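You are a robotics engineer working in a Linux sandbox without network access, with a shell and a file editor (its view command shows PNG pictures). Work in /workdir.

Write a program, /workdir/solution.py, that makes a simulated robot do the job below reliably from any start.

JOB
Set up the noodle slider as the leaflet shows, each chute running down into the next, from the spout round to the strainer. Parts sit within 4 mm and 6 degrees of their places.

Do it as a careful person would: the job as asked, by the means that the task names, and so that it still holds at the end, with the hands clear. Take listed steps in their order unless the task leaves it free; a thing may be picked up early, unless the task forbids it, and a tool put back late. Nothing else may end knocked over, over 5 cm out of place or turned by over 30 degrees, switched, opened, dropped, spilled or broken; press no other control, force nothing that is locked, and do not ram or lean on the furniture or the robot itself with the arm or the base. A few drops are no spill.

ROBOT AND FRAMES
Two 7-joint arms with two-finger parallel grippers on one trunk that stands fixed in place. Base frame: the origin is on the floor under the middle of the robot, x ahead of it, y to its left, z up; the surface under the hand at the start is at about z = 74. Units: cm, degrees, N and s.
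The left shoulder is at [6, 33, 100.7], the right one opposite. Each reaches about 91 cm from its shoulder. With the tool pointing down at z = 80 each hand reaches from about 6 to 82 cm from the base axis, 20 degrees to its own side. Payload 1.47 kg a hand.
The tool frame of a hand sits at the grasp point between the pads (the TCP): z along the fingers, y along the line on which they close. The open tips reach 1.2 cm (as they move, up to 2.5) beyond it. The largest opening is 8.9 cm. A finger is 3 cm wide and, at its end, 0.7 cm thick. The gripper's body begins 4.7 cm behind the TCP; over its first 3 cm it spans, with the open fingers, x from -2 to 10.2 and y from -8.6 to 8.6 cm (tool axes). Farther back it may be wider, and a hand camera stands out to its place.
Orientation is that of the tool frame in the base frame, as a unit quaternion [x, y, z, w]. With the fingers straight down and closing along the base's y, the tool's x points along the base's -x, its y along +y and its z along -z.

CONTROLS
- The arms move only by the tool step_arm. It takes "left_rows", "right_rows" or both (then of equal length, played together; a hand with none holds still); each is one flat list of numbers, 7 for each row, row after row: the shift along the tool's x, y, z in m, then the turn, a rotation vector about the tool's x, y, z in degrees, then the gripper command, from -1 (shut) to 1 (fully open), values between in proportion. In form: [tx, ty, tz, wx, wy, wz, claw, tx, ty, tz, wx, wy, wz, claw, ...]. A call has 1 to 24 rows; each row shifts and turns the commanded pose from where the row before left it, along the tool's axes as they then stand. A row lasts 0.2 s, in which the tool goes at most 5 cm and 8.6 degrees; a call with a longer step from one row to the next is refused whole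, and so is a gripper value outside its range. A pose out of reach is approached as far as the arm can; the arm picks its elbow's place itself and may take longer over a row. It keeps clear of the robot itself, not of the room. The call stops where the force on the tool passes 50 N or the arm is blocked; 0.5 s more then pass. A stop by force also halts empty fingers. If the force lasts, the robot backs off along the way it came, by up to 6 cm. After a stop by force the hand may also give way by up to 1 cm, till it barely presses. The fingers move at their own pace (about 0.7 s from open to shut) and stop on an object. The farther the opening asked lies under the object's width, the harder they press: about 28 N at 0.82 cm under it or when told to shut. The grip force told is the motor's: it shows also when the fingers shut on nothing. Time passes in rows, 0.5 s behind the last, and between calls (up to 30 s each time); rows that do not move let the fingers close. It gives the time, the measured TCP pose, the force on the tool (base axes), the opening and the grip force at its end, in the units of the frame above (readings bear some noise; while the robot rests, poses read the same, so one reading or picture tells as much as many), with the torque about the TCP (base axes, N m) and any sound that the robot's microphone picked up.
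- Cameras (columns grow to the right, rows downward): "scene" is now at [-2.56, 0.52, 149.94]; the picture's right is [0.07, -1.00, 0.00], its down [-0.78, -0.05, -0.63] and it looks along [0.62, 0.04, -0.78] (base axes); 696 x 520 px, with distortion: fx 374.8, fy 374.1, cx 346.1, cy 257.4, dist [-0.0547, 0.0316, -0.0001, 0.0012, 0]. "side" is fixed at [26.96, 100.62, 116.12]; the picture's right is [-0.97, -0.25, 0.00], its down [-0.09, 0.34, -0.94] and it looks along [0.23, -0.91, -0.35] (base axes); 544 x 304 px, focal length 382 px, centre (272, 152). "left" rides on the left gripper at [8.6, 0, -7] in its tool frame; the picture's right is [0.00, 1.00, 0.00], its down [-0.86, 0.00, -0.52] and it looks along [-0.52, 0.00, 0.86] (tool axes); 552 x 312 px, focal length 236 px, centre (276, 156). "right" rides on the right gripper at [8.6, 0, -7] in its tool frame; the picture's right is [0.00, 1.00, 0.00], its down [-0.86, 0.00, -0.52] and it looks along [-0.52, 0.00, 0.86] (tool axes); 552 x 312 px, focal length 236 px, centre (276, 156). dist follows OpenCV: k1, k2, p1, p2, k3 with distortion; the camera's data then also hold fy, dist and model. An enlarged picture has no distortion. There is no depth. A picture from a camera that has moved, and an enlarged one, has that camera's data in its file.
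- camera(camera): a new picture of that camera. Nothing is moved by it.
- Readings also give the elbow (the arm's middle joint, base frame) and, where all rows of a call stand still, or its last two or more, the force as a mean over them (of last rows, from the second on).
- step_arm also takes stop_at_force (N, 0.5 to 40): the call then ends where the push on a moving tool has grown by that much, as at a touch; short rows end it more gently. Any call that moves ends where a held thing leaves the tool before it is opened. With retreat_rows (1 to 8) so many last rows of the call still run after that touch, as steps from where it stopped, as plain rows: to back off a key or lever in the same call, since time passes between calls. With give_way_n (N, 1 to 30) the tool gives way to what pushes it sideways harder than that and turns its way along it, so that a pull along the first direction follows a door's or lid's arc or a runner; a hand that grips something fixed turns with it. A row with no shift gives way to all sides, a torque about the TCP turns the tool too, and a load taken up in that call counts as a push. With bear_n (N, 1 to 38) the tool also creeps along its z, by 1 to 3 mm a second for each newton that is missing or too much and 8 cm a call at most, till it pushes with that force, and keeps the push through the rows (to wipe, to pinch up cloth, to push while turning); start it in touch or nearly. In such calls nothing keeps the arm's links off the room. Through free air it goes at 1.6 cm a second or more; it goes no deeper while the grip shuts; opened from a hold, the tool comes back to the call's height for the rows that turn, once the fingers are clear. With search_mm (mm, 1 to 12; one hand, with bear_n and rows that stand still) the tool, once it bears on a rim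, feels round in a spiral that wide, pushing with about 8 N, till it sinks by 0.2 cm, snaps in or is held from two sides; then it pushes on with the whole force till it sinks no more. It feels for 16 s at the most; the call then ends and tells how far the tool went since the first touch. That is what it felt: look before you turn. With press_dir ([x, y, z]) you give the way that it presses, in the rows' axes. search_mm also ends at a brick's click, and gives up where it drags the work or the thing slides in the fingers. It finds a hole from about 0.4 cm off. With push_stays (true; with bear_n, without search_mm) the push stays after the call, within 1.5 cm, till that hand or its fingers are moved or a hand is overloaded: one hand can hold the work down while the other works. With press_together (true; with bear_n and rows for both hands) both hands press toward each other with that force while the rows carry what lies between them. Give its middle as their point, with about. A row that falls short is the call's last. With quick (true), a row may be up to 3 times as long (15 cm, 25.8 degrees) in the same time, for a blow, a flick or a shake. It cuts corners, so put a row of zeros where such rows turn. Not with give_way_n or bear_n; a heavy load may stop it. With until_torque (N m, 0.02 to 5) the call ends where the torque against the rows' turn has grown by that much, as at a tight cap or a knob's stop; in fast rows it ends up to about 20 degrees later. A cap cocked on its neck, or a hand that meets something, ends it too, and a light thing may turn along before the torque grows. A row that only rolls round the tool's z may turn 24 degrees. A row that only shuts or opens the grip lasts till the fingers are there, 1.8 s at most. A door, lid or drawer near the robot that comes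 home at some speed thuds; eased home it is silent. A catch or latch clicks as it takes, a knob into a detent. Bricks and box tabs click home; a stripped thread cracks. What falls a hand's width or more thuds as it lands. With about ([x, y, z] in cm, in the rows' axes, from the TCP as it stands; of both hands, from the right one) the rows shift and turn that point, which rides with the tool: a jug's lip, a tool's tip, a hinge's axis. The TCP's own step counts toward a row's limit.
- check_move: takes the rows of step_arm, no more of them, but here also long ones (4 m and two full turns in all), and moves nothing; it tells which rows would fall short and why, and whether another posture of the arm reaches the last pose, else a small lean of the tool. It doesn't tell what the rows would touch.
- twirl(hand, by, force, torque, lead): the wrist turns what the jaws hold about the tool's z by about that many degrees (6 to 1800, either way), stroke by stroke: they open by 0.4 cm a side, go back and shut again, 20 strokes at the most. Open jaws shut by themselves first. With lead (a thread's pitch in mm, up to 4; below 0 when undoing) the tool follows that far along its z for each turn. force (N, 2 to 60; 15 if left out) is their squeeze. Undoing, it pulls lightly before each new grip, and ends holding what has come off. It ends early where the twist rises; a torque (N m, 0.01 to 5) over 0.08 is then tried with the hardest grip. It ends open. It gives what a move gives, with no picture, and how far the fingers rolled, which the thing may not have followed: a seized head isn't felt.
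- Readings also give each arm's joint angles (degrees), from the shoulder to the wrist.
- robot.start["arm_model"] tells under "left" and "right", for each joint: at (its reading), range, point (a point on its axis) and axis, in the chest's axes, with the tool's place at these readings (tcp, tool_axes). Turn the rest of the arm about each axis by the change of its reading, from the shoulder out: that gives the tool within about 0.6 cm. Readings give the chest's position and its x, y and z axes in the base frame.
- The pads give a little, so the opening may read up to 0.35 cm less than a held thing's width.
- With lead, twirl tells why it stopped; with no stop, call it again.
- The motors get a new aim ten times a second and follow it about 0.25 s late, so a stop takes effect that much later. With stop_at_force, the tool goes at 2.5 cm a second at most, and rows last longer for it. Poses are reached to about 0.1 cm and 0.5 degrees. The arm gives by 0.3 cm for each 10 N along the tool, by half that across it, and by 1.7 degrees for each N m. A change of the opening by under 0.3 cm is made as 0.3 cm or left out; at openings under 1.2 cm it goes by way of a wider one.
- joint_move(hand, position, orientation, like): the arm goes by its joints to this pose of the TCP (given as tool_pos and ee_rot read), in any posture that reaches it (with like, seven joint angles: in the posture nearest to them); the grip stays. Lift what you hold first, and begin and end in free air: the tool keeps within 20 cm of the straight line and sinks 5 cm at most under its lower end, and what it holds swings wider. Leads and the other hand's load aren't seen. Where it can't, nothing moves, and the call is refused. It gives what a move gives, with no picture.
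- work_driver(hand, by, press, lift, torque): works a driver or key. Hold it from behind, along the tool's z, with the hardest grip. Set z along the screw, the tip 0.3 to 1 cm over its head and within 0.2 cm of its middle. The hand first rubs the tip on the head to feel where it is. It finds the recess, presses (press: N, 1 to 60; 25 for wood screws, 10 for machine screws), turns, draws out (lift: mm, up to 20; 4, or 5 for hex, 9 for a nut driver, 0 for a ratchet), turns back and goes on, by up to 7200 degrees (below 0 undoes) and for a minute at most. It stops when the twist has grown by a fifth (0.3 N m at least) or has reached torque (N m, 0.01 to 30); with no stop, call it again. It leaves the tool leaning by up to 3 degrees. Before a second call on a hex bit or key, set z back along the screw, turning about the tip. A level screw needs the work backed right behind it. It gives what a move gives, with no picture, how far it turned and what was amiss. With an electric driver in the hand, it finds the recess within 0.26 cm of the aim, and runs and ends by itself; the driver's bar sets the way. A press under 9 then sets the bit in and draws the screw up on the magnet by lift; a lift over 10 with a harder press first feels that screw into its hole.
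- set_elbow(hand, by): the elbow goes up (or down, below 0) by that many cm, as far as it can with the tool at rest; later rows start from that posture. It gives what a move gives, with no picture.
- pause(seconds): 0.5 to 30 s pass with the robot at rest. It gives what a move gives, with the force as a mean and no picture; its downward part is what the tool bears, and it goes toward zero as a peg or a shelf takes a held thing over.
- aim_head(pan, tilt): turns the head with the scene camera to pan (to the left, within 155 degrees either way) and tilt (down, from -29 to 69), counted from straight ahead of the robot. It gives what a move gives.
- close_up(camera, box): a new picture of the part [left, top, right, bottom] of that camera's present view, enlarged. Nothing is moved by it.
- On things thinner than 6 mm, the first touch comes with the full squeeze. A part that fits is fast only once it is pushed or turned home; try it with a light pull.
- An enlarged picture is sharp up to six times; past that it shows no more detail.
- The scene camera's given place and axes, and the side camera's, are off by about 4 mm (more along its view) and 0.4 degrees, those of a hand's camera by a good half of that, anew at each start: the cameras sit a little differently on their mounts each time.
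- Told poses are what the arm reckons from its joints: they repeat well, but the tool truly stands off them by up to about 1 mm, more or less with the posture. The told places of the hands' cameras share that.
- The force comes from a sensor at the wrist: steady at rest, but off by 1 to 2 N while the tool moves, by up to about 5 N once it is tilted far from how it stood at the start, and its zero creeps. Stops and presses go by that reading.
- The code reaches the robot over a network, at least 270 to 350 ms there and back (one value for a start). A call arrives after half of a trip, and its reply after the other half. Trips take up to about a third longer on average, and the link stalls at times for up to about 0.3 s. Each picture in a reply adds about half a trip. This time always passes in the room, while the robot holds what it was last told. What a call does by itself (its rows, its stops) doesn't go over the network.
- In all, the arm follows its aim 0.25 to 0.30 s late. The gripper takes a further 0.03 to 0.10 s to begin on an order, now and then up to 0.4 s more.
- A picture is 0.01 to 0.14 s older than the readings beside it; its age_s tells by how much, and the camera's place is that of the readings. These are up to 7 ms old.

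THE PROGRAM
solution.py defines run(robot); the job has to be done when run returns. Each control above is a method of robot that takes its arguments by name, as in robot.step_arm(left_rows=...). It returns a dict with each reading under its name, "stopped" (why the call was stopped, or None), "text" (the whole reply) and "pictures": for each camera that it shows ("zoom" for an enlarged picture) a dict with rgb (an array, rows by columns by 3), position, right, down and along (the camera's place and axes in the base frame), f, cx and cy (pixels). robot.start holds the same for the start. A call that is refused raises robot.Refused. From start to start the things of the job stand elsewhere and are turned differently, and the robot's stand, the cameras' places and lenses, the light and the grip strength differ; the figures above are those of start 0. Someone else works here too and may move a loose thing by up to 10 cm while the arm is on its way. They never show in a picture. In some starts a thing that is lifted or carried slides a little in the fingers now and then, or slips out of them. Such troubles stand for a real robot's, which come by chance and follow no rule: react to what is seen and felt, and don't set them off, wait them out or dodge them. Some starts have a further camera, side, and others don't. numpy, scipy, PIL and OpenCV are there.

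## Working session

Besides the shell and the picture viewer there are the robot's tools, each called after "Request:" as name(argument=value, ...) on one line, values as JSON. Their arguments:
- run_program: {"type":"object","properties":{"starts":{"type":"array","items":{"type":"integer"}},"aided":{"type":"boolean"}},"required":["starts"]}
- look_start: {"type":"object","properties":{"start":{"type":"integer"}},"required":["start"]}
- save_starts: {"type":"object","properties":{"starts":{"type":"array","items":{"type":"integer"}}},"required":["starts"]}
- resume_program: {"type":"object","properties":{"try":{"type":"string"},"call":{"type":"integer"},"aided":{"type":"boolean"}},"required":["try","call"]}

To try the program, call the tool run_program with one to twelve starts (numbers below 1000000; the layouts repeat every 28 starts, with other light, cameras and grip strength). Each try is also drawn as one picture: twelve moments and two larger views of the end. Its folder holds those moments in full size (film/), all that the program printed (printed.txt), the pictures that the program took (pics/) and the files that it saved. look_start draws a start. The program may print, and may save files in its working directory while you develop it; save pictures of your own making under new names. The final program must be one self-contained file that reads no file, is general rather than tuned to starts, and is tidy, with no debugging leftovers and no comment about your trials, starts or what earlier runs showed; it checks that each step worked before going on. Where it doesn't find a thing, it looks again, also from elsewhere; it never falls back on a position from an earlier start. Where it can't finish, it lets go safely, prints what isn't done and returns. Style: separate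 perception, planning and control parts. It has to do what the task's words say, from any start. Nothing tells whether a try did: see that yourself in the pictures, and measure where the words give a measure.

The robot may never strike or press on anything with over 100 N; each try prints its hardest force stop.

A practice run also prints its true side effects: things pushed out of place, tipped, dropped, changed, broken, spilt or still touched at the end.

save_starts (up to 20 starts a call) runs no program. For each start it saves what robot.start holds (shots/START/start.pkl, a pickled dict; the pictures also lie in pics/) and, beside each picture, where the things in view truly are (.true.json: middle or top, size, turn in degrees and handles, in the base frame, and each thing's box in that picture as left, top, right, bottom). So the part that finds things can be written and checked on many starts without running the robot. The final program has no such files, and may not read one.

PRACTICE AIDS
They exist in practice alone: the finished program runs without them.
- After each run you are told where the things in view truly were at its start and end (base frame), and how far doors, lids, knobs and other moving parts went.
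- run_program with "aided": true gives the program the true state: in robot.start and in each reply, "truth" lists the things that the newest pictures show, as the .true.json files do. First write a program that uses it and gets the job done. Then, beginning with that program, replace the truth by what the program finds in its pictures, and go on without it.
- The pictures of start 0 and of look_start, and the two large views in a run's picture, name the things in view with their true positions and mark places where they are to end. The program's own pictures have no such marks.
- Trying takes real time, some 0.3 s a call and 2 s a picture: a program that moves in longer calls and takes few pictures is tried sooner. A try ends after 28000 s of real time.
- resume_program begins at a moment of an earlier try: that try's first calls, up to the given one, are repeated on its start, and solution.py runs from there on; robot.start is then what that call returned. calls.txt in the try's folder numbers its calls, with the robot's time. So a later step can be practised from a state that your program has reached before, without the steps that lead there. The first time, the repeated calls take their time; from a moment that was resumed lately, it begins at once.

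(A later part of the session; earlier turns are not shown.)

```bash
cd /workdir && wc -l src/*.py && cat src/30_perception.py
```

```text
    19 src/00_head.py
   181 src/10_geometry.py
   142 src/20_models.py
   183 src/25_parts.py
   356 src/30_perception.py
   146 src/35_eyes.py
   203 src/38_scene.py
   484 src/40_planning.py
   187 src/50_control.py
   380 src/60_job.py
  2281 total


# ---------------------------------------------------------------- perception

# A tone is log(red / green), log(blue / green) and log brightness; these count from the table's.
TABLE_TONE = np.array([0.26, -0.36, 4.35])
PALETTE = [(WOOD, 0.0, 0.0, 0.0), (WOOD, -0.12, 0.16, 0.25), (BEECH, -0.08, -0.02, 0.48),
           (BLUE, -0.49, 0.43, 0.5), (GREEN, -0.55, -0.40, -0.25), (PALE, -0.26, -0.04, 0.45),
           (RED, 0.70, 0.12, -0.95), (YELLOW, -0.02, -0.60, -0.1), (GREY, -0.26, 0.32, -0.1),
           (WHITE, -0.23, 0.26, 0.6), (DARK, -0.18, 0.24, -1.15), (TEAL, -1.25, 0.30, -0.25)]
PLATE_CAST = np.array([-0.47, 0.415])
NOTHING = -1


def tone_of(rgb):
    logs = np.log(np.maximum(rgb, 0) + 8)
    return np.stack([logs[..., 0] - logs[..., 1], logs[..., 2] - logs[..., 1], logs.mean(-1)], -1)


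def table_tone(rgb, expected):
    """The table's tone in a picture, or the expected one where little of the table shows."""
    tones = tone_of(rgb[::4, ::4].astype(np.float32)).reshape(-1, 3)
    found = np.array(expected, float)
    for width in (0.16, 0.1):
        alike = np.linalg.norm(tones[:, :2] - found[:2], axis=1) < width
        if alike.mean() < 0.08:
            return np.array(expected, float)
        found = np.median(tones[alike], axis=0)
    return found


def camera_pose(picture):
    axes = np.column_stack([picture["right"], picture["down"], picture["along"]])
    left, _, right = np.linalg.svd(axes)
    return make_pose(picture["position"], left @ right)


class View:
    """A picture without distortion, the pose of its camera and the table's tone in it."""

    def __init__(self, picture, pose, tone):
        self.rgb = np.asarray(picture["rgb"], np.float32)
        self.focal, self.middle = picture["f"], np.array([picture["cx"], picture["cy"]]) - 0.5
        self.size = np.array(self.rgb.shape[1::-1])
        self.pose, self.tone = pose, tone
        self.screens = []         # (shape, pose) of the fingers and what they held at the time

    def hiders(self, shape, others):
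        """What may hide the shape, in the camera's frame."""
        to_camera = invert(self.pose)
        return [(s, to_camera @ p) for s, p in (*others, *(screen for screen in self.screens if screen[0] is not shape))]

    def pixels(self, local):
        return self.middle + self.focal * local[..., :2] / np.maximum(local[..., 2:], 0.5)

    def project(self, points):
        return self.pixels(apply(invert(self.pose), points))

    def rays(self, pixels):
        flat = (np.asarray(pixels, float) - self.middle) / self.focal
        return np.concatenate([flat, np.ones_like(flat[..., :1])], -1)

    def on_level(self, pixels, z):
        """Where the rays through these pixels meet the level plane at z."""
        ways = self.rays(pixels) @ self.pose[:3, :3].T
        return self.pose[:3, 3] + ways * (z - self.pose[2, 3]) / np.minimum(ways[..., 2:], -1e-3)

    def shows(self, pixels, border=3):
        return np.all((pixels >= border) & (pixels <= self.size - 1 - border), axis=-1)

    def likeness(self, rgb, spread=0.08, shade=0.5):
        """How like each colour of the palette these pixel values are, from 0 to 1."""
        tones = tone_of(rgb)
        width = spread ** 2 + (2.2 * np.exp(-tones[..., 2])) ** 2
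        tones = tones - self.tone.astype(np.float32)
        result = np.zeros((TEAL + 1,) + width.shape, np.float32)
        for colour, red, blue, light in PALETTE:
            off = ((tones[..., 0] - red) ** 2 + (tones[..., 1] - blue) ** 2)
            off = off / (width + 0.06 * (red ** 2 + blue ** 2) * (colour in (GREEN, RED, YELLOW, TEAL)))
            result[colour] = np.maximum(result[colour], np.exp(-0.5 * (off + ((tones[..., 2] - light) / shade) ** 2)))
        return result

    def chance(self, colours, scale):
        """For each pixel of the scaled picture, the chance that it has one of these colours."""
        small = cv2.resize(self.rgb, None, fx=scale, fy=scale, interpolation=cv2.INTER_AREA)
        likeness = self.likeness(small)
        return likeness[list(colours)].sum(0) / (likeness.sum(0) + 1e-3)

    def print_chance(self, scale):
        """The same for printed paper, which is white with fine dark lines all over."""
        grey, white = self.rgb.mean(2), cv2.blur(self.chance([WHITE], 1.0), (5, 5))
        lines = cv2.morphologyEx(grey, cv2.MORPH_BLACKHAT, np.ones((5, 5))) > 0.15 * (grey + 20)
        chance = np.minimum(cv2.blur(lines.astype(np.float32), (9, 9)) / 0.15, 1) * np.minimum(white / 0.4, 1)
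        return cv2.resize(chance, None, fx=scale, fy=scale, interpolation=cv2.INTER_AREA)


def cast_rays(rays, bodies):
    """Depth and colour of what each ray meets first; bodies are (shape, pose in the camera's frame)."""
    nearness, colours = np.zeros(len(rays)), np.full(len(rays), NOTHING)
    ways = unit(rays)
    for shape, pose in bodies:
        centre = apply(pose, shape.centre)
        near = np.nonzero(centre @ centre - np.maximum(ways @ centre, 0) ** 2 < shape.radius ** 2)[0]
        if not len(near):
            continue
        facing = np.nonzero(shape.normals @ invert(pose)[:3, 3] > shape.offsets + 1e-4)[0]
        triangles = apply(pose, shape.corners)[shape.faces[facing]].transpose(0, 2, 1)
        solid = np.abs(np.linalg.det(triangles)) > 1e-9
        if not solid.any():
            continue
        inverses = np.linalg.inv(triangles[solid]).astype(np.float32)
        a, b, c = (rays[near].astype(np.float32) @ inverses[:, k].T for k in range(3))
        hits = (a + b + c) * (np.minimum(np.minimum(a, b), c) >= -1e-6)
        first = hits.argmax(1)
        found = hits[np.arange(len(near)), first]
        closer = found > nearness[near]
        nearness[near[closer]] = found[closer]
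        colours[near[closer]] = shape.colours[facing[solid][first[closer]]]
    return 1 / np.maximum(nearness, 1e-6), colours


def visible_edges(view, shape, pose, others, most=450):
    """Points on the shape's edges in view, their normals in the picture and the colours on both sides."""
    local = invert(view.pose) @ pose
    front = (shape.normals @ invert(local)[:3, 3] > shape.offsets)[shape.edge_faces]
    edges = shape.edges[(front[:, 0] != front[:, 1]) | (shape.creases & front.any(1))]
    ends = apply(local, shape.corners)[edges]
    ahead = ends[..., 2].min(1) > 1
    edges, ends = edges[ahead], ends[ahead]
    spans = np.diff(view.pixels(ends), axis=1)[:, 0]
    lengths = np.linalg.norm(spans, axis=1)
    marks = np.concatenate([[0], np.cumsum(lengths)])
    at = np.arange(1.5, marks[-1], 3.0)
    k = np.searchsorted(marks, at) - 1
    share = (at - marks[k]) / lengths[k]
    share = (share * ends[k, 0, 2] / (share * ends[k, 0, 2] + (1 - share) * ends[k, 1, 2]))[:, None]
    points = shape.corners[edges[k, 0]] * (1 - share) + shape.corners[edges[k, 1]] * share
    keep = np.nonzero(view.shows(view.pixels(apply(local, points))))[0]
    keep = keep[::1 + len(keep) // (2 * most)]
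    points, normals = points[keep], unit(spans[k[keep]])[:, ::-1] * (-1, 1)
    seen = apply(local, points)
    pixels = view.pixels(seen)
    rays = view.rays(np.concatenate([pixels, pixels - 1.7 * normals, pixels + 1.7 * normals]))
    depths, colours = cast_rays(rays, [(shape, local), *view.hiders(shape, others)])
    free = depths[:len(seen)] > seen[:, 2] - 0.06
    return points[free], normals[free], colours.reshape(3, -1)[1:, free]


def edge_candidates(view, pixels, normals, sides, reach, count=4):
    """Offsets along each normal at which the picture has an edge, and how well each suits the colours."""
    half = int(reach) + 4
    steps = np.arange(-half, half + 0.25, 0.5)
    profile = 0
    for aside in (-1.2, 0, 1.2):
        grid = pixels[:, None] + steps[:, None] * normals[:, None] + aside * normals[:, None, ::-1] * (1, -1)
        grid = grid.astype(np.float32)
        profile += cv2.remap(view.rgb, grid[..., 0], grid[..., 1], cv2.INTER_CUBIC, None, cv2.BORDER_REPLICATE) / 3
    slope = 2 * np.linalg.norm(gaussian_filter1d(profile, 1.4, axis=1, order=1), axis=2)
    peaks = (slope >= np.roll(slope, 1, 1)) & (slope > np.roll(slope, -1, 1)) & (np.abs(steps) <= reach)
    contrast = (slope / (profile.mean(2) + 30)) ** 2
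    likeness = view.likeness(gaussian_filter1d(profile, 1.0, axis=1), spread=0.13, shade=0.9)
    rows = np.arange(len(pixels))
    weights = peaks * contrast / (contrast + 0.035 ** 2)
    for own, other, lag in ((sides[0], sides[1], 4), (sides[1], sides[0], -4)):
        suits = np.where((own == NOTHING)[:, None], 1 - 0.75 * likeness[other, rows], 0.15 + 0.85 * likeness[own, rows])
        weights = weights * np.roll(suits, lag, 1)
    best = np.clip(np.argsort(-weights, axis=1)[:, :count], 1, len(steps) - 2)
    before, top, after = (slope[rows[:, None], best + d] for d in (-1, 0, 1))
    fraction = np.clip(0.5 * (before - after) / np.minimum(before - 2 * top + after, -1e-6), -0.5, 0.5)
    return steps[best] + 0.5 * fraction, weights[rows[:, None], best]


@dataclass
class Fit:
    pose: np.ndarray
    quality: float = 0.0      # the share of the outline that lies on edges of the picture
    support: float = 0.0      # the same for all edges, weighted by how well their colours suit
    firmness: float = 0.0     # the same share in the direction of shift that is confirmed least
    covariance: np.ndarray = None


def align_edges(slopes, offsets, weights, start, widths, tries):
    """The change of the unknowns (each with a unit prior) that brings most points onto candidates."""
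    size = len(start)
    spread = np.random.default_rng(0).normal(size=(tries, size)) * np.linspace(0, 1.2, tries)[:, None]
    changes, products = spread, np.einsum("mi,mj->mij", slopes, slopes).reshape(len(slopes), -1)
    trust = min(0.25, 60 / len(slopes))
    for number, width in enumerate(widths):
        misses = offsets - (changes @ slopes.T)[..., None]
        pull = weights * np.exp(-0.5 * np.minimum((misses / width) ** 2, 40))
        total = pull.sum(2) + 0.06
        if number and number % 3 == 0 and len(changes) > 4:
            scores = trust * np.log(total).sum(1) - 0.5 * np.sum((start + changes) ** 2, axis=1)
            keep = np.argsort(-scores)[:max(4, len(changes) // 2)]
            changes, pull, total = changes[keep], pull[keep], total[keep]
        pull *= (trust / width ** 2 / total)[..., None]
        information = (pull.sum(2) @ products).reshape(-1, size, size) + np.eye(size)
        changes = np.linalg.solve(information, ((pull * offsets).sum(2) @ slopes - start)[..., None])[..., 0]
    best = np.argmax(trust * np.log(total).sum(1) - 0.5 * np.sum((start + changes) ** 2, axis=1))
    return changes[best], information[best]


def refine_pose(views, shape, guess, spread, others, axes, blur, tries):
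    """One fit from coarse to fine; blur is the share of the search's reach over which edges merge at first."""
    spread, held = np.asarray(spread, float), invert(axes) @ guess

    def pose_at(unknowns):
        return axes @ nudged(np.eye(4), unknowns * spread) @ held

    unknowns = np.zeros(6)
    for stage, limit in enumerate((45, 7, 3)):
        pose, found = pose_at(unknowns), []
        for view in views:
            points, normals, sides = visible_edges(view, shape, pose, others)
            if len(points) < 3:
                continue
            pixels = view.project(apply(pose, points))
            slopes = np.stack([np.sum((view.project(apply(pose_at(unknowns + step), points)) - pixels) * normals, 1)
                               for step in 0.01 * np.eye(6)], 1) * 100
            reach = np.clip(2.2 * np.percentile(np.linalg.norm(slopes, axis=1), 80), 3, limit)
            found.append((slopes, *edge_candidates(view, pixels, normals, sides, reach), sides[0] != sides[1],
                          np.full(len(points), reach)))
        if sum(len(f[0]) for f in found) < 15:
            return Fit(guess)
        slopes, offsets, weights, outline, reach = map(np.concatenate, zip(*found))
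        if stage == 0:
            widths = np.geomspace(max(blur * reach.mean(), 0.8), 0.8, 13)
        else:
            widths, tries = np.geomspace(max(reach.mean() / 4, 0.8), 0.55, 7), 1
        change, information = align_edges(slopes, offsets, weights, unknowns, widths, tries)
        unknowns = unknowns + change
    match = np.max(weights * np.exp(-0.5 * ((offsets - (slopes @ change)[:, None]) / 0.9) ** 2), axis=1)
    if outline.sum() < 10:
        return Fit(guess)
    good, shifts = np.minimum(match[outline] / 0.25, 1), slopes[outline, :3] / spread[:3]
    firmness = eigvalsh(shifts.T * good @ shifts, shifts.T @ shifts + 1e-3 * np.eye(3))[0]
    return Fit(pose_at(unknowns), good.mean(), match.mean(), firmness, np.linalg.inv(information) * np.outer(spread, spread))


def fit_pose(views, shape, guess, spread, others=(), axes=None):
    """Fits the shape's edges to the views. spread says how far the guess may be off along and about the axes of a frame,
    by default level ones through the shape's centre. A blurred start reaches far, a sharp one tells close edges apart."""
    axes = shift(*apply(guess, shape.centre)) if axes is None else axes
    fits = [refine_pose(views, shape, guess, spread, others, axes, blur, tries) for blur, tries in ((0.25, 32), (0.07, 96))]
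    return max(fits, key=attrgetter("support"))


def draw_outline(canvas, view, shape, pose, scale, origin=(0, 0)):
    for hull in shape.hulls:
        pixels = (view.project(apply(pose, hull)) + 0.5) * scale - 0.5 - origin
        corners = np.round(np.clip(pixels, -4000, 4000) * 8).astype(np.int32)
        cv2.fillConvexPoly(canvas, cv2.convexHull(corners), 1, cv2.LINE_8, 3)
    return canvas


def match_outline(view, kind, attitudes, level, region, explained):
    """Places where the shape, standing on the level in one of the attitudes, covers a patch of its
    own colours. Gives (score, pose), best first; region(points) says where it may stand."""
    shape, tile, margin = kind.shape, 24, 100
    distance = np.linalg.norm(view.on_level(view.size / 2, level) - view.pose[:3, 3])
    scale = min(1.0, distance / view.focal / max(0.16, shape.radius / 30))
    chance = view.print_chance(scale) if kind is LEAFLET else view.chance(set(shape.colours) - {DARK}, scale)
    hidden = np.zeros(chance.shape, np.uint8)
    for other, pose in (*explained, *view.screens):
        draw_outline(hidden, view, other, pose, scale)
    hidden = cv2.dilate(hidden, np.ones((2, 2))) > 0
    evidence = np.pad(chance * ~hidden, margin)
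    chance = np.pad(np.where(hidden, np.float32(0.4), chance), margin, constant_values=0.4)
    found = []
    for top, left in itertools.product(range(0, hidden.shape[0], tile), range(0, hidden.shape[1], tile)):
        spots = ((left, top) + tile * np.array([(0.5, 0.5), (0, 0), (0, 1), (1, 0), (1, 1)]) + 0.5) / scale - 0.5
        if evidence[top + margin - 3:top + margin + tile + 3, left + margin - 3:left + margin + tile + 3].sum() < 15:
            continue
        for attitude in attitudes:
            centre = apply(attitude, shape.centre)
            point, *corners = view.on_level(spots, level + centre[2])
            depth = apply(invert(view.pose), point)[2]
            half = int(1.25 * shape.radius * view.focal * scale / max(depth, 1)) + 5
            if half > margin - tile or not region(corners).any():
                continue
            origin = np.array([left, top]) + tile // 2 - half
            inside = draw_outline(np.zeros((2 * half + 1,) * 2, np.uint8), view, shape,
                                  shift(*(point - centre)) @ attitude, scale, origin)
            band = cv2.dilate(inside, np.ones((7, 7))) - inside
            template = (inside / max(inside.sum(), 1) - 0.8 * band / max(band.sum(), 1)).astype(np.float32)
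            window = chance[top + margin - half:, left + margin - half:][:tile + 2 * half, :tile + 2 * half]
            _, score, _, (x, y) = cv2.minMaxLoc(cv2.matchTemplate(window, template, cv2.TM_CCORR))
            point = view.on_level((np.array([left + x, top + y]) + 0.5) / scale - 0.5, level + centre[2])
            if score > 0.25 and region(point):
                found.append((score, shift(*(point - centre)) @ attitude))
    return sorted(found, key=lambda item: -item[0])


class Silhouette:
    """Where a view has colours of a shape that neither the known bodies nor the room beyond the region account for."""

    def __init__(self, view, shape, others, table, region):
        self.view, self.shape, self.scale = view, shape, 280 / view.size[0]
        colours = sorted(set(shape.colours))
        maps = np.stack([view.chance([colour], self.scale) for colour in colours])
        rows, columns = np.indices(maps.shape[1:])
        pixels = (np.column_stack([columns.ravel(), rows.ravel()]) + 0.5) / self.scale - 0.5
        depths, expected = cast_rays(view.rays(pixels), view.hiders(shape, others))
        explained = np.isin(expected, colours) | ~region(view.on_level(pixels, table))
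        explained = cv2.dilate(explained.reshape(rows.shape).astype(np.uint8), np.ones((3, 3))) > 0
        values = np.minimum(2.0 * maps.sum(0) + 0.5 * maps - 1, np.where(explained, 0.05, 2))
        self.values = np.stack([cv2.GaussianBlur(value.astype(np.float32), (0, 0), 0.8) for value in values])
        self.depths = depths.reshape(rows.shape)
        self.layers = np.searchsorted(colours, shape.colours[shape.samples[1]])

    def pixels(self, count, random):
        """Pixels drawn from the unexplained patches."""
        weights = np.maximum(cv2.blur(self.values.max(0), (3, 3)), 0).astype(float) ** 2 + 1e-9
        rows, columns = np.unravel_index(random.choice(weights.size, count, p=weights.ravel() / weights.sum()), weights.shape)
        return (np.column_stack([columns, rows]) + 0.5) / self.scale - 0.5

    def scores(self, rotations, positions):
        """How much of these patches, less how much else, the shape covers in each of many poses."""
        points, faces = self.shape.samples
        to_camera = invert(self.view.pose).astype(np.float32)
        turned = (to_camera[:3, :3] @ rotations).transpose(0, 2, 1)
        local = points.astype(np.float32) @ turned + apply(to_camera, positions).astype(np.float32)[:, None]
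        facing = np.maximum(-np.sum(self.shape.normals[faces].astype(np.float32) @ turned * local, 2), 0)
        columns, rows = ((self.view.pixels(local) + 0.5) * self.scale).astype(int).transpose(2, 0, 1)
        inside = (rows > 0) & (rows < self.depths.shape[0]) & (columns > 0) & (columns < self.depths.shape[1])
        rows, columns = rows * inside, columns * inside
        shown = inside & (local[..., 2] < self.depths[rows, columns] + 0.4)
        return 4 * np.mean(facing / np.maximum(local[..., 2], 1) * shown * self.values[self.layers, rows, columns], 1)


def match_silhouettes(views, shape, others, table, region):
    """Poses of any attitude in which the shape accounts best for patches of its colours in the views.
    Gives (score, pose), best first; region(points) says where its middle may be."""
    silhouettes, random = [Silhouette(view, shape, others, table, region) for view in views], np.random.default_rng(0)
    spokes = shape.samples[0] - shape.centre

    def judge(rotations, centres):
        matrices = rotations.as_matrix().astype(np.float32)
        centres[:, 2] = np.maximum(centres[:, 2], table - (matrices[:, 2] @ spokes.T).min(1))
        origins = centres - matrices @ shape.centre
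        scores = np.mean([silhouette.scores(matrices, origins) for silhouette in silhouettes], axis=0)
        return scores - 0.004 * (centres[:, 2] - table) - 9 * ~region(centres)

    count = 6000 // len(views)
    centres = np.vstack([each.view.on_level(each.pixels(count, random), table + 1 + random.exponential(4, (count, 1)))
                         for each in silhouettes])
    rotations = Rotation.random(len(centres), 0)
    scores = judge(rotations, centres)
    for keep, step in zip(np.geomspace(500, 40, 22).astype(int), np.geomspace(1.0, 0.12, 22)):
        best = np.repeat(np.argsort(-scores)[:keep], 8)
        noise = step * random.normal(size=(len(best), 6)) * np.tile(np.linspace(0, 1.2, 8), keep)[:, None]
        rotations, centres = rotations[best] * Rotation.from_rotvec(0.45 * noise[:, 3:]), centres[best] + noise[:, :3]
        scores = judge(rotations, centres)
        best = 8 * np.arange(keep) + scores.reshape(keep, 8).argmax(1)
        rotations, centres, scores = rotations[best], centres[best], scores[best]
    return [(scores[k], make_pose(centres[k], rotations[k].as_matrix()) @ shift(*-shape.centre)) for k in np.argsort(-scores)]
```

```bash
cd /workdir && cat src/35_eyes.py
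```

```text
def shown_colours(view, shape, pose, others):
    """The share of the shape that the view shows, and the share of that which has the shape's colours."""
    corners = view.project(apply(pose, shape.corners))
    grid = np.linspace(corners.min(0), corners.max(0), 28)
    pixels = np.stack(np.meshgrid(grid[:, 0], grid[:, 1]), -1).reshape(-1, 2)
    depths, colours = cast_rays(view.rays(pixels), [(shape, invert(view.pose) @ pose)])
    total = np.sum(colours != NOTHING)
    keep = (colours != NOTHING) & view.shows(pixels)
    pixels, depths = pixels[keep], depths[keep]
    pixels = pixels[cast_rays(view.rays(pixels), view.hiders(shape, others))[0] > depths]
    if len(pixels) < 5:
        return 0.0, 0.0
    columns, rows = np.round(pixels).astype(int).T
    likeness = view.likeness(view.rgb[rows, columns])
    own = set(shape.colours) | ({WHITE, GREY, DARK} if {WHITE, GREY} & set(shape.colours) else set())
    return len(pixels) / total, np.mean(likeness[list(own)].sum(0) / (likeness.sum(0) + 1e-3))


def coverage(views, shape, pose, others):
    """The same over several views."""
    shown, coloured = np.transpose([shown_colours(view, shape, pose, others) for view in views])
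    return shown.max(), np.average(coloured, weights=shown + 1e-9)


def best_fit(views, shape, guesses, spread, others):
    """The best of the fits that start at the guesses; spread counts along and about the shape's own axes."""
    return max((fit_pose(views, shape, guess, spread, others, guess @ shift(*shape.centre)) for guess in guesses),
               key=lambda fit: fit.support)


def credit(views, shape, fit, others):
    """How sure it is, from 0 to 1, that the fitted shape is there. White takes on the colours round it."""
    shown, coloured = coverage(views, shape, fit.pose, others)
    enough = 0.45 if shape.colours[0] == WHITE else 0.7
    return min(fit.quality, 2 * fit.firmness) * min(coloured / enough, 1) if shown > 0.2 else 0.0


def rough_poses(views, kind, others, table, region):
    """The likeliest pose of a part that may lie in any attitude, unless nothing looks like it."""
    shape, matches = kind.shape, match_silhouettes(views, kind.shape, others, table, region)
    poses = [pose for score, pose in matches if score > max(0.15, 0.8 * matches[0][0])]
    if not poses:
        return []
    if kind not in RODS:
        poses = [either for pose in poses for either in (pose, shape.turned(pose, turn(Y, 180)))]
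    if kind in (CUP, STRAINER, PUMP):
        # These have much the same silhouette however they lie.
        poses[:0] = [shift(*apply(poses[0], shape.centre)) @ turn(Z, yaw) @ turn(Y, pitch) @ shift(*-shape.centre)
                     for pitch in (0, 180, 90) for yaw in range(0, 360, 30)]
    guesses = []
    for pose in poses:
        if all(distance_between(pose, g) > 1.5 or angle_between(kind.nearest(pose, g), g) > 25 for g in guesses):
            guesses.append(pose)
    return [best_fit(views, shape, guesses[:28], (0.5, 0.5, 0.5, 7, 7, 7), others).pose]


def likely_places(views, kind, level, region, others):
    """Guesses, best first and apart from each other, for a thing that stands on the level."""
    attitudes = [turn(Z, yaw) for yaw in kind.headings]
    matches = [match for view in views for match in match_outline(view, kind, attitudes, level, region, others)]
    centres = []
    for _, pose in sorted(matches, key=lambda match: -match[0]):
        centre = apply(pose, kind.shape.centre)
        if len(centres) < 4 and all(np.linalg.norm(centre - other) > 0.4 * kind.shape.radius for other in centres):
            centres.append(centre)
            yield pose


def solve_mount(cameras, fits, pose, pose_spread, mount_spread):
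    """The camera's error on its mount, and the base's pose, that best explain fits from several camera poses."""
    centre = BASE.shape.centre
    arm_error = np.diag(np.repeat((0.04, 0.06), 3) ** 2)
    whiteners = [np.linalg.cholesky(np.linalg.inv(4 * fit.covariance + arm_error)).T for fit in fits]

    def unpack(unknowns):
        return (nudged(np.eye(4), unknowns[:6] * np.repeat(mount_spread, 3)),
                nudged(pose, unknowns[6:] * pose_spread, centre))

    def misses(unknowns):
        error, base = unpack(unknowns)
        found = [camera @ error @ invert(camera) @ fit.pose for camera, fit in zip(cameras, fits)]
        offsets = [np.r_[apply(f, centre) - apply(base, centre), rotation_vector(f @ invert(base))] for f in found]
        return np.concatenate([unknowns] + [whitener @ offset for whitener, offset in zip(whiteners, offsets)])

    return unpack(least_squares(misses, np.zeros(12), loss="soft_l1", f_scale=2.0).x)


CAMERA_PITCH = 31.16
CAMERA_MOUNT = shift(8.6, 0, -7) @ turn(Y, -CAMERA_PITCH) @ turn(Z, 90)


class Eyes:
    """Takes pictures, and keeps what is known of each camera's mount and colours."""

    def __init__(self, link, arms):
        self.link, self.arms = link, arms
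        self.lenses, self.errors, self.tones, self.casts = {}, {}, {}, {}
        for camera in ("scene", "left", "right"):
            picture = link.robot.start["pictures"].get(camera) or link.call("camera", camera=camera)["pictures"][camera]
            self.errors[camera], self.tones[camera] = np.eye(4), table_tone(picture["rgb"], TABLE_TONE)
            self.lenses[camera] = View(picture, camera_pose(picture), self.tones[camera])

    def calibrate(self, camera, views, fits, base, base_spread, mount_spread):
        """Corrects the camera's mount by fits of the base, and gives the base's pose. The colour cast is taken
        from the base's plate, which has no sheen as the table has."""
        error, base = solve_mount([view.pose for view in views], fits, base, base_spread, mount_spread)
        plate, colours = BASE.shape.cloud[np.isclose(BASE.shape.cloud[:, 2], PLATE_TOP)], []
        for view, fit in zip(views, fits):
            pixels = view.project(apply(fit.pose, plate))
            columns, rows = np.round(pixels[view.shows(pixels)]).astype(int).T
            colours.append(view.rgb[rows, columns])
        self.errors[camera] = self.errors[camera] @ error
        self.casts[camera] = np.median(tone_of(np.vstack(colours)), axis=0)[:2] - PLATE_CAST
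        return base

    def view(self, camera, box=None):
        whole = box is None
        box = [0, 0, *self.lenses[camera].size] if whole else box
        picture = self.link.call("close_up", camera=camera, box=[int(value) for value in box])["pictures"]["zoom"]
        tone = table_tone(picture["rgb"], self.tones[camera])
        tone[:2] = self.casts.get(camera, tone[:2])
        if whole:
            self.tones[camera], self.lenses[camera].pose = tone, camera_pose(picture)
        view = View(picture, camera_pose(picture) @ self.errors[camera], tone)
        view.screens = [body for arm in self.arms.values() for body in arm.bodies]
        return view

    def view_of(self, camera, point, radius):
        """An enlarged view of the ball round the point."""
        lens = self.lenses[camera]
        if camera in self.arms:
            lens.pose = self.arms[camera].pose @ CAMERA_MOUNT
        local = apply(invert(lens.pose @ self.errors[camera]), point)
        zoom = np.clip(lens.size[1] / 2 * local[2] / (radius * lens.focal), 1, 5)
        size = np.round(lens.size / zoom)
        corner = np.clip(np.round(lens.pixels(local) - size / 2), 0, lens.size - size)
        return self.view(camera, [*corner, *(corner + size)])

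    def views_of(self, camera, kind, pose):
        return [self.view_of(camera, apply(pose, point), radius) for point, radius in kind.marks]

    def tool_in(self, camera, view):
        """The tool's pose as a hand's view tells it, which is finer than the readings."""
        return view.pose @ invert(CAMERA_MOUNT @ self.errors[camera])
```

```bash
cd /workdir && cat src/38_scene.py
```

```text
TABLE = 74.0


def upright(pose):
    return make_pose(pose[:3, 3]) @ turn(Z, heading(pose[:, 0]))


class Scene:
    """What is known of the things on the table, and how views bring it up to date."""

    def __init__(self, steps):
        self.steps, self.table = steps, TABLE
        self.base, self.holder = Thing("base", BASE), Thing("pillar holder", HOLDER)
        self.fixtures = [self.base, Thing("carton", CARTON), Thing("leaflet", LEAFLET), self.holder]
        self.parts = [Thing("chute" if step.kind is CHUTE else step.name, step.kind)
                      for step in sorted(steps, key=lambda step: (step.kind is not CHUTE, -step.kind.shape.radius))]

    def placed(self, *but):
        """The things that stand somewhere; a lost one counts as being where it was last seen."""
        return [t for t in self.fixtures + self.parts if t.pose is not None and not t.held_by and t not in but]

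    def bodies(self, *but):
        return [thing.body for thing in self.placed(*but) if not thing.lost]

    def loose(self, kind):
        return [part for part in self.parts if part.kind is kind and part.step is None and not part.lost]

    def part_of(self, step):
        return next((part for part in self.parts if part.step is step and not part.lost), None)

    def undone(self):
        return [step for step in self.steps if self.part_of(step) is None]

    def carrier_of(self, step):
        return self.part_of(step.carrier) if step.carrier else self.base

    def place_of(self, step):
        """Where the part has to go: onto its carrier as that stands, turned as the leaflet shows if the play allows."""
        meant, seat = self.base.pose @ step.place, self.carrier_of(step).pose @ step.seat
        twist = wrap(heading(seat[:, 0]) - heading(meant[:, 0]))
        return shift(*seat[:3, 3]) @ turn(Z, twist - np.clip(twist, -1.5, 1.5)) @ make_pose(rotation=meant[:3, :3])

    def holder_seats(self, kind):
        """The poses in which a part of this kind may stand in a free hole of the holder."""
        if kind not in RODS or self.holder.lost:
            return []
        seats = [self.holder.pose @ hole @ shift(z=-PEG_LENGTH) for hole in HOLDER_HOLES]
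        return [seat for seat in seats if not self.taken(seat)]

    def hints(self, thing):
        """Where to look first for a lost thing."""
        return self.holder_seats(thing.kind) + ([] if thing.pose is None or thing.step else [thing.pose])

    def on_table(self, points, margin=0):
        x, y, _ = np.transpose(points)
        if self.base.pose is None:
            return (25 < x) & (x < 80) & (abs(y) < 40)
        return (abs(x - self.base.centre[0] - 8) < 34 - margin) & (abs(y - self.base.centre[1]) < 75 - margin)

    def update(self, views):
        """Checks the known things in a wide view and the closer ones after it, and searches for the lost."""
        for things in (self.fixtures, self.parts):
            suited = {thing: views[:1] if thing.kind.shape.radius > 17 else views[1:] for thing in things}
            for thing in things:
                if not (thing.lost or thing.held_by) or thing.step in self.undone():
                    self.review(thing, suited[thing])
            for thing in things:
                if thing.lost and not thing.astray:
                    self.find(thing, suited[thing])

    def rebase(self, pose):
        """Takes the base's pose as the hands' cameras found it; all else is to be found anew from there."""
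        error, self.table = pose @ invert(self.base.pose), pose[2, 3]
        for thing in self.placed():
            thing.pose, thing.lost = error @ thing.pose, thing is not self.base

    def review(self, thing, views):
        """Takes the thing to be where it was, unless the views tell otherwise."""
        shape, others = thing.kind.shape, self.bodies(thing)
        shown, coloured = coverage(views, shape, thing.pose, others)
        thing.lost = False
        if shown < 0.4 or thing.step and coloured > 0.6:
            return
        fit = fit_pose(views, shape, thing.pose, (0.5, 0.5, 0.1, 0.1, 0.1, 2), others)
        if credit(views, shape, fit, others) < thing.kind.credible:
            thing.lost = True
        elif thing.step is None and distance_between(fit.pose, thing.pose) > 0.35:
            self.relocate(thing, fit.pose)

    def relocate(self, thing, pose):
        if thing is self.base and thing.pose is not None:
            for part in self.parts:
                if part.step:
                    part.pose = pose @ invert(thing.pose) @ part.pose
        if thing is self.holder:
            for part in self.parts:
                part.lost |= part.kind in RODS and not (part.step or part.astray)
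        thing.pose, thing.step, thing.lost = upright(pose) if tilt_of(pose) < 3 else pose, None, False

    def find_seated(self, thing, views):
        """Looks for the thing in the free seats of its kind; tells whether it sits right in one."""
        shape, others = thing.kind.shape, self.bodies()
        for step in self.undone():
            if step.kind is thing.kind and self.base.pose is not None and self.carrier_of(step):
                guesses = [self.place_of(step) @ sag for sag in step.sags]
                fit = best_fit(views, shape, guesses, (0.3, 0.3, 0.2, 1, 1, 1), others)
                if credit(views, shape, fit, others) > 0.6 and self.sits_right(step, fit.pose):
                    thing.pose, thing.step, thing.lost, thing.astray = fit.pose, step, False, False
                    return True
        return False

    def find(self, thing, views):
        """Searches for the thing upright: in the seat that it had, in the holder, where it was, and then all over."""
        if thing.step and self.find_seated(thing, views):
            return
        kind, others = thing.kind, self.bodies()
        best, slack = (kind.credible, None), 0.5 + kind.shape.radius / 25
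        for guess in itertools.chain(self.hints(thing), likely_places(views, kind, self.table, self.on_table, others)):
            if not self.taken(guess):
                guesses = [guess] if kind in RODS else kind.alike(guess)
                fit = best_fit(views, kind.shape, guesses, (slack, slack, 0.1, 0.1, 0.1, 7), others)
                sure = credit(views, kind.shape, fit, others)
                if sure > best[0] and not self.taken(fit.pose):
                    best = sure, fit.pose
                if best[0] > 0.85:
                    break
        if best[1] is not None:
            self.relocate(thing, best[1])

    def traces_of(self, part, views):
        """Points at which single views have something like the part, the likeliest first."""
        region = partial(self.on_table, margin=5)
        matches = [match_silhouettes([view], part.kind.shape, self.bodies(), self.table, region)[0] for view in views]
        matches.sort(key=itemgetter(0), reverse=True)
        return [apply(pose, part.kind.shape.centre) for score, pose in matches if score > 0.3]

    def locate(self, part, views):
        """Searches views from several sides for the part: in its seat, leaning where it may stand, and in any attitude."""
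        if self.find_seated(part, views):
            return
        kind, shape, others = part.kind, part.kind.shape, self.bodies()
        guesses = [fit_pose(views, shape, hint, (0.4, 0.4, 0.3, 5, 5, 10), others, hint).pose for hint in self.hints(part)]
        guesses += rough_poses(views, kind, others, self.table, self.on_table)
        fits = [best_fit(views, shape, kind.alike(guess), (0.3, 0.3, 0.3, 4, 4, 8), others) for guess in guesses]
        fits = [fit for fit in fits if shape.bottom(fit.pose) > self.table - 0.7 and not self.taken(fit.pose)]
        sure, pose = max(((credit(views, shape, fit, others), fit.pose) for fit in fits), key=itemgetter(0), default=(0, None))
        if sure < 0.5:
            return
        if kind in RODS:
            # Its ends are alike: the foot is the lower one, or else the one nearer to where the foot last was.
            last = pose if part.pose is None else part.pose
            pose = min((pose, shape.turned(pose, turn(Y, 180))), key=lambda end: distance_between(end, last) - 12 * end[2, 2])
        self.relocate(part, pose)

    def covered(self, part):
        """Whether a loose part lies on or against this one."""
        loose = [other.body for other in self.parts if not (other.step or other.lost or other.held_by)]
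        return Obstacles(loose).box_gap(part.pose, part.kind.shape.boxes) < 2

    def taken(self, pose):
        return any(distance_between(pose, part.pose) < 1.5 for part in self.parts if not (part.lost or part.held_by))

    def sits_right(self, step, pose):
        """Whether a part in this pose is down in its seat and stands as it should."""
        def near(place):
            offset = apply(pose, step.kind.shape.centre) - apply(place, step.kind.shape.centre)
            twist = 0 if step.kind.turns > 4 else abs(wrap(heading(pose[:, 0]) - heading(place[:, 0])))
            lean = tilt_of(invert(place) @ pose)
            return offset[2] < 0.35 and np.linalg.norm(offset[:2]) < 0.55 and lean < 3.2 and twist < 5

        return any(near(step.kind.nearest(self.place_of(step) @ sag, pose)) for sag in step.sags)

    def measure(self, thing, views, guesses, spread):
        """Fits the thing to close views; tells whether it is about where it was thought to be."""
        others = self.bodies(thing)
        fit = best_fit(views, thing.kind.shape, guesses, spread, others)
        thing.lost = credit(views, thing.kind.shape, fit, others) < 0.28
        if not thing.lost:
            thing.pose = thing.kind.nearest(fit.pose, thing.pose)
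        return not thing.lost

    def measure_seat(self, step, views, seat):
        """Fits the carrier to close views of the seat; tells whether it is about where it was."""
        carrier = self.carrier_of(step)
        spread = (0.2, 0.2, 0.15, 0.1, 0.1, 0.3 if carrier is self.base else 2)
        fit = fit_pose(views, carrier.kind.shape, carrier.pose, spread, self.bodies(carrier), axes=shift(*seat))
        if min(fit.quality, 2 * fit.firmness) > 0.25:
            carrier.pose = fit.pose
        return carrier.pose is fit.pose

    def measure_hold(self, kind, views, tool, hold):
        """A held part's pose in the tool frame; None if it doesn't show. It may have slid from the given one,
        and a chute rolls easily between the pads."""
        others, best = self.bodies(), None
        for slack, slid in ((1, 0), (3, 0), (6, 0), (3, 0.6), (3, 1.2), (3, 1.8), (3, 2.4)):
            roll = max(slack, 4) if kind is CHUTE else slack
            spread = (0.15 * slack, 0.08 * slack, 0.15 * slack, roll, 2 * slack, 1.5 * slack)
            fit = fit_pose(views, kind.shape, shift(z=-slid) @ tool @ hold, spread, others, axes=tool @ shift(z=1.5))
            if best is None or fit.support > 1.1 * best.support:
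                best = fit
        return invert(tool) @ best.pose if credit(views, kind.shape, best, others) > 0.28 else None
```

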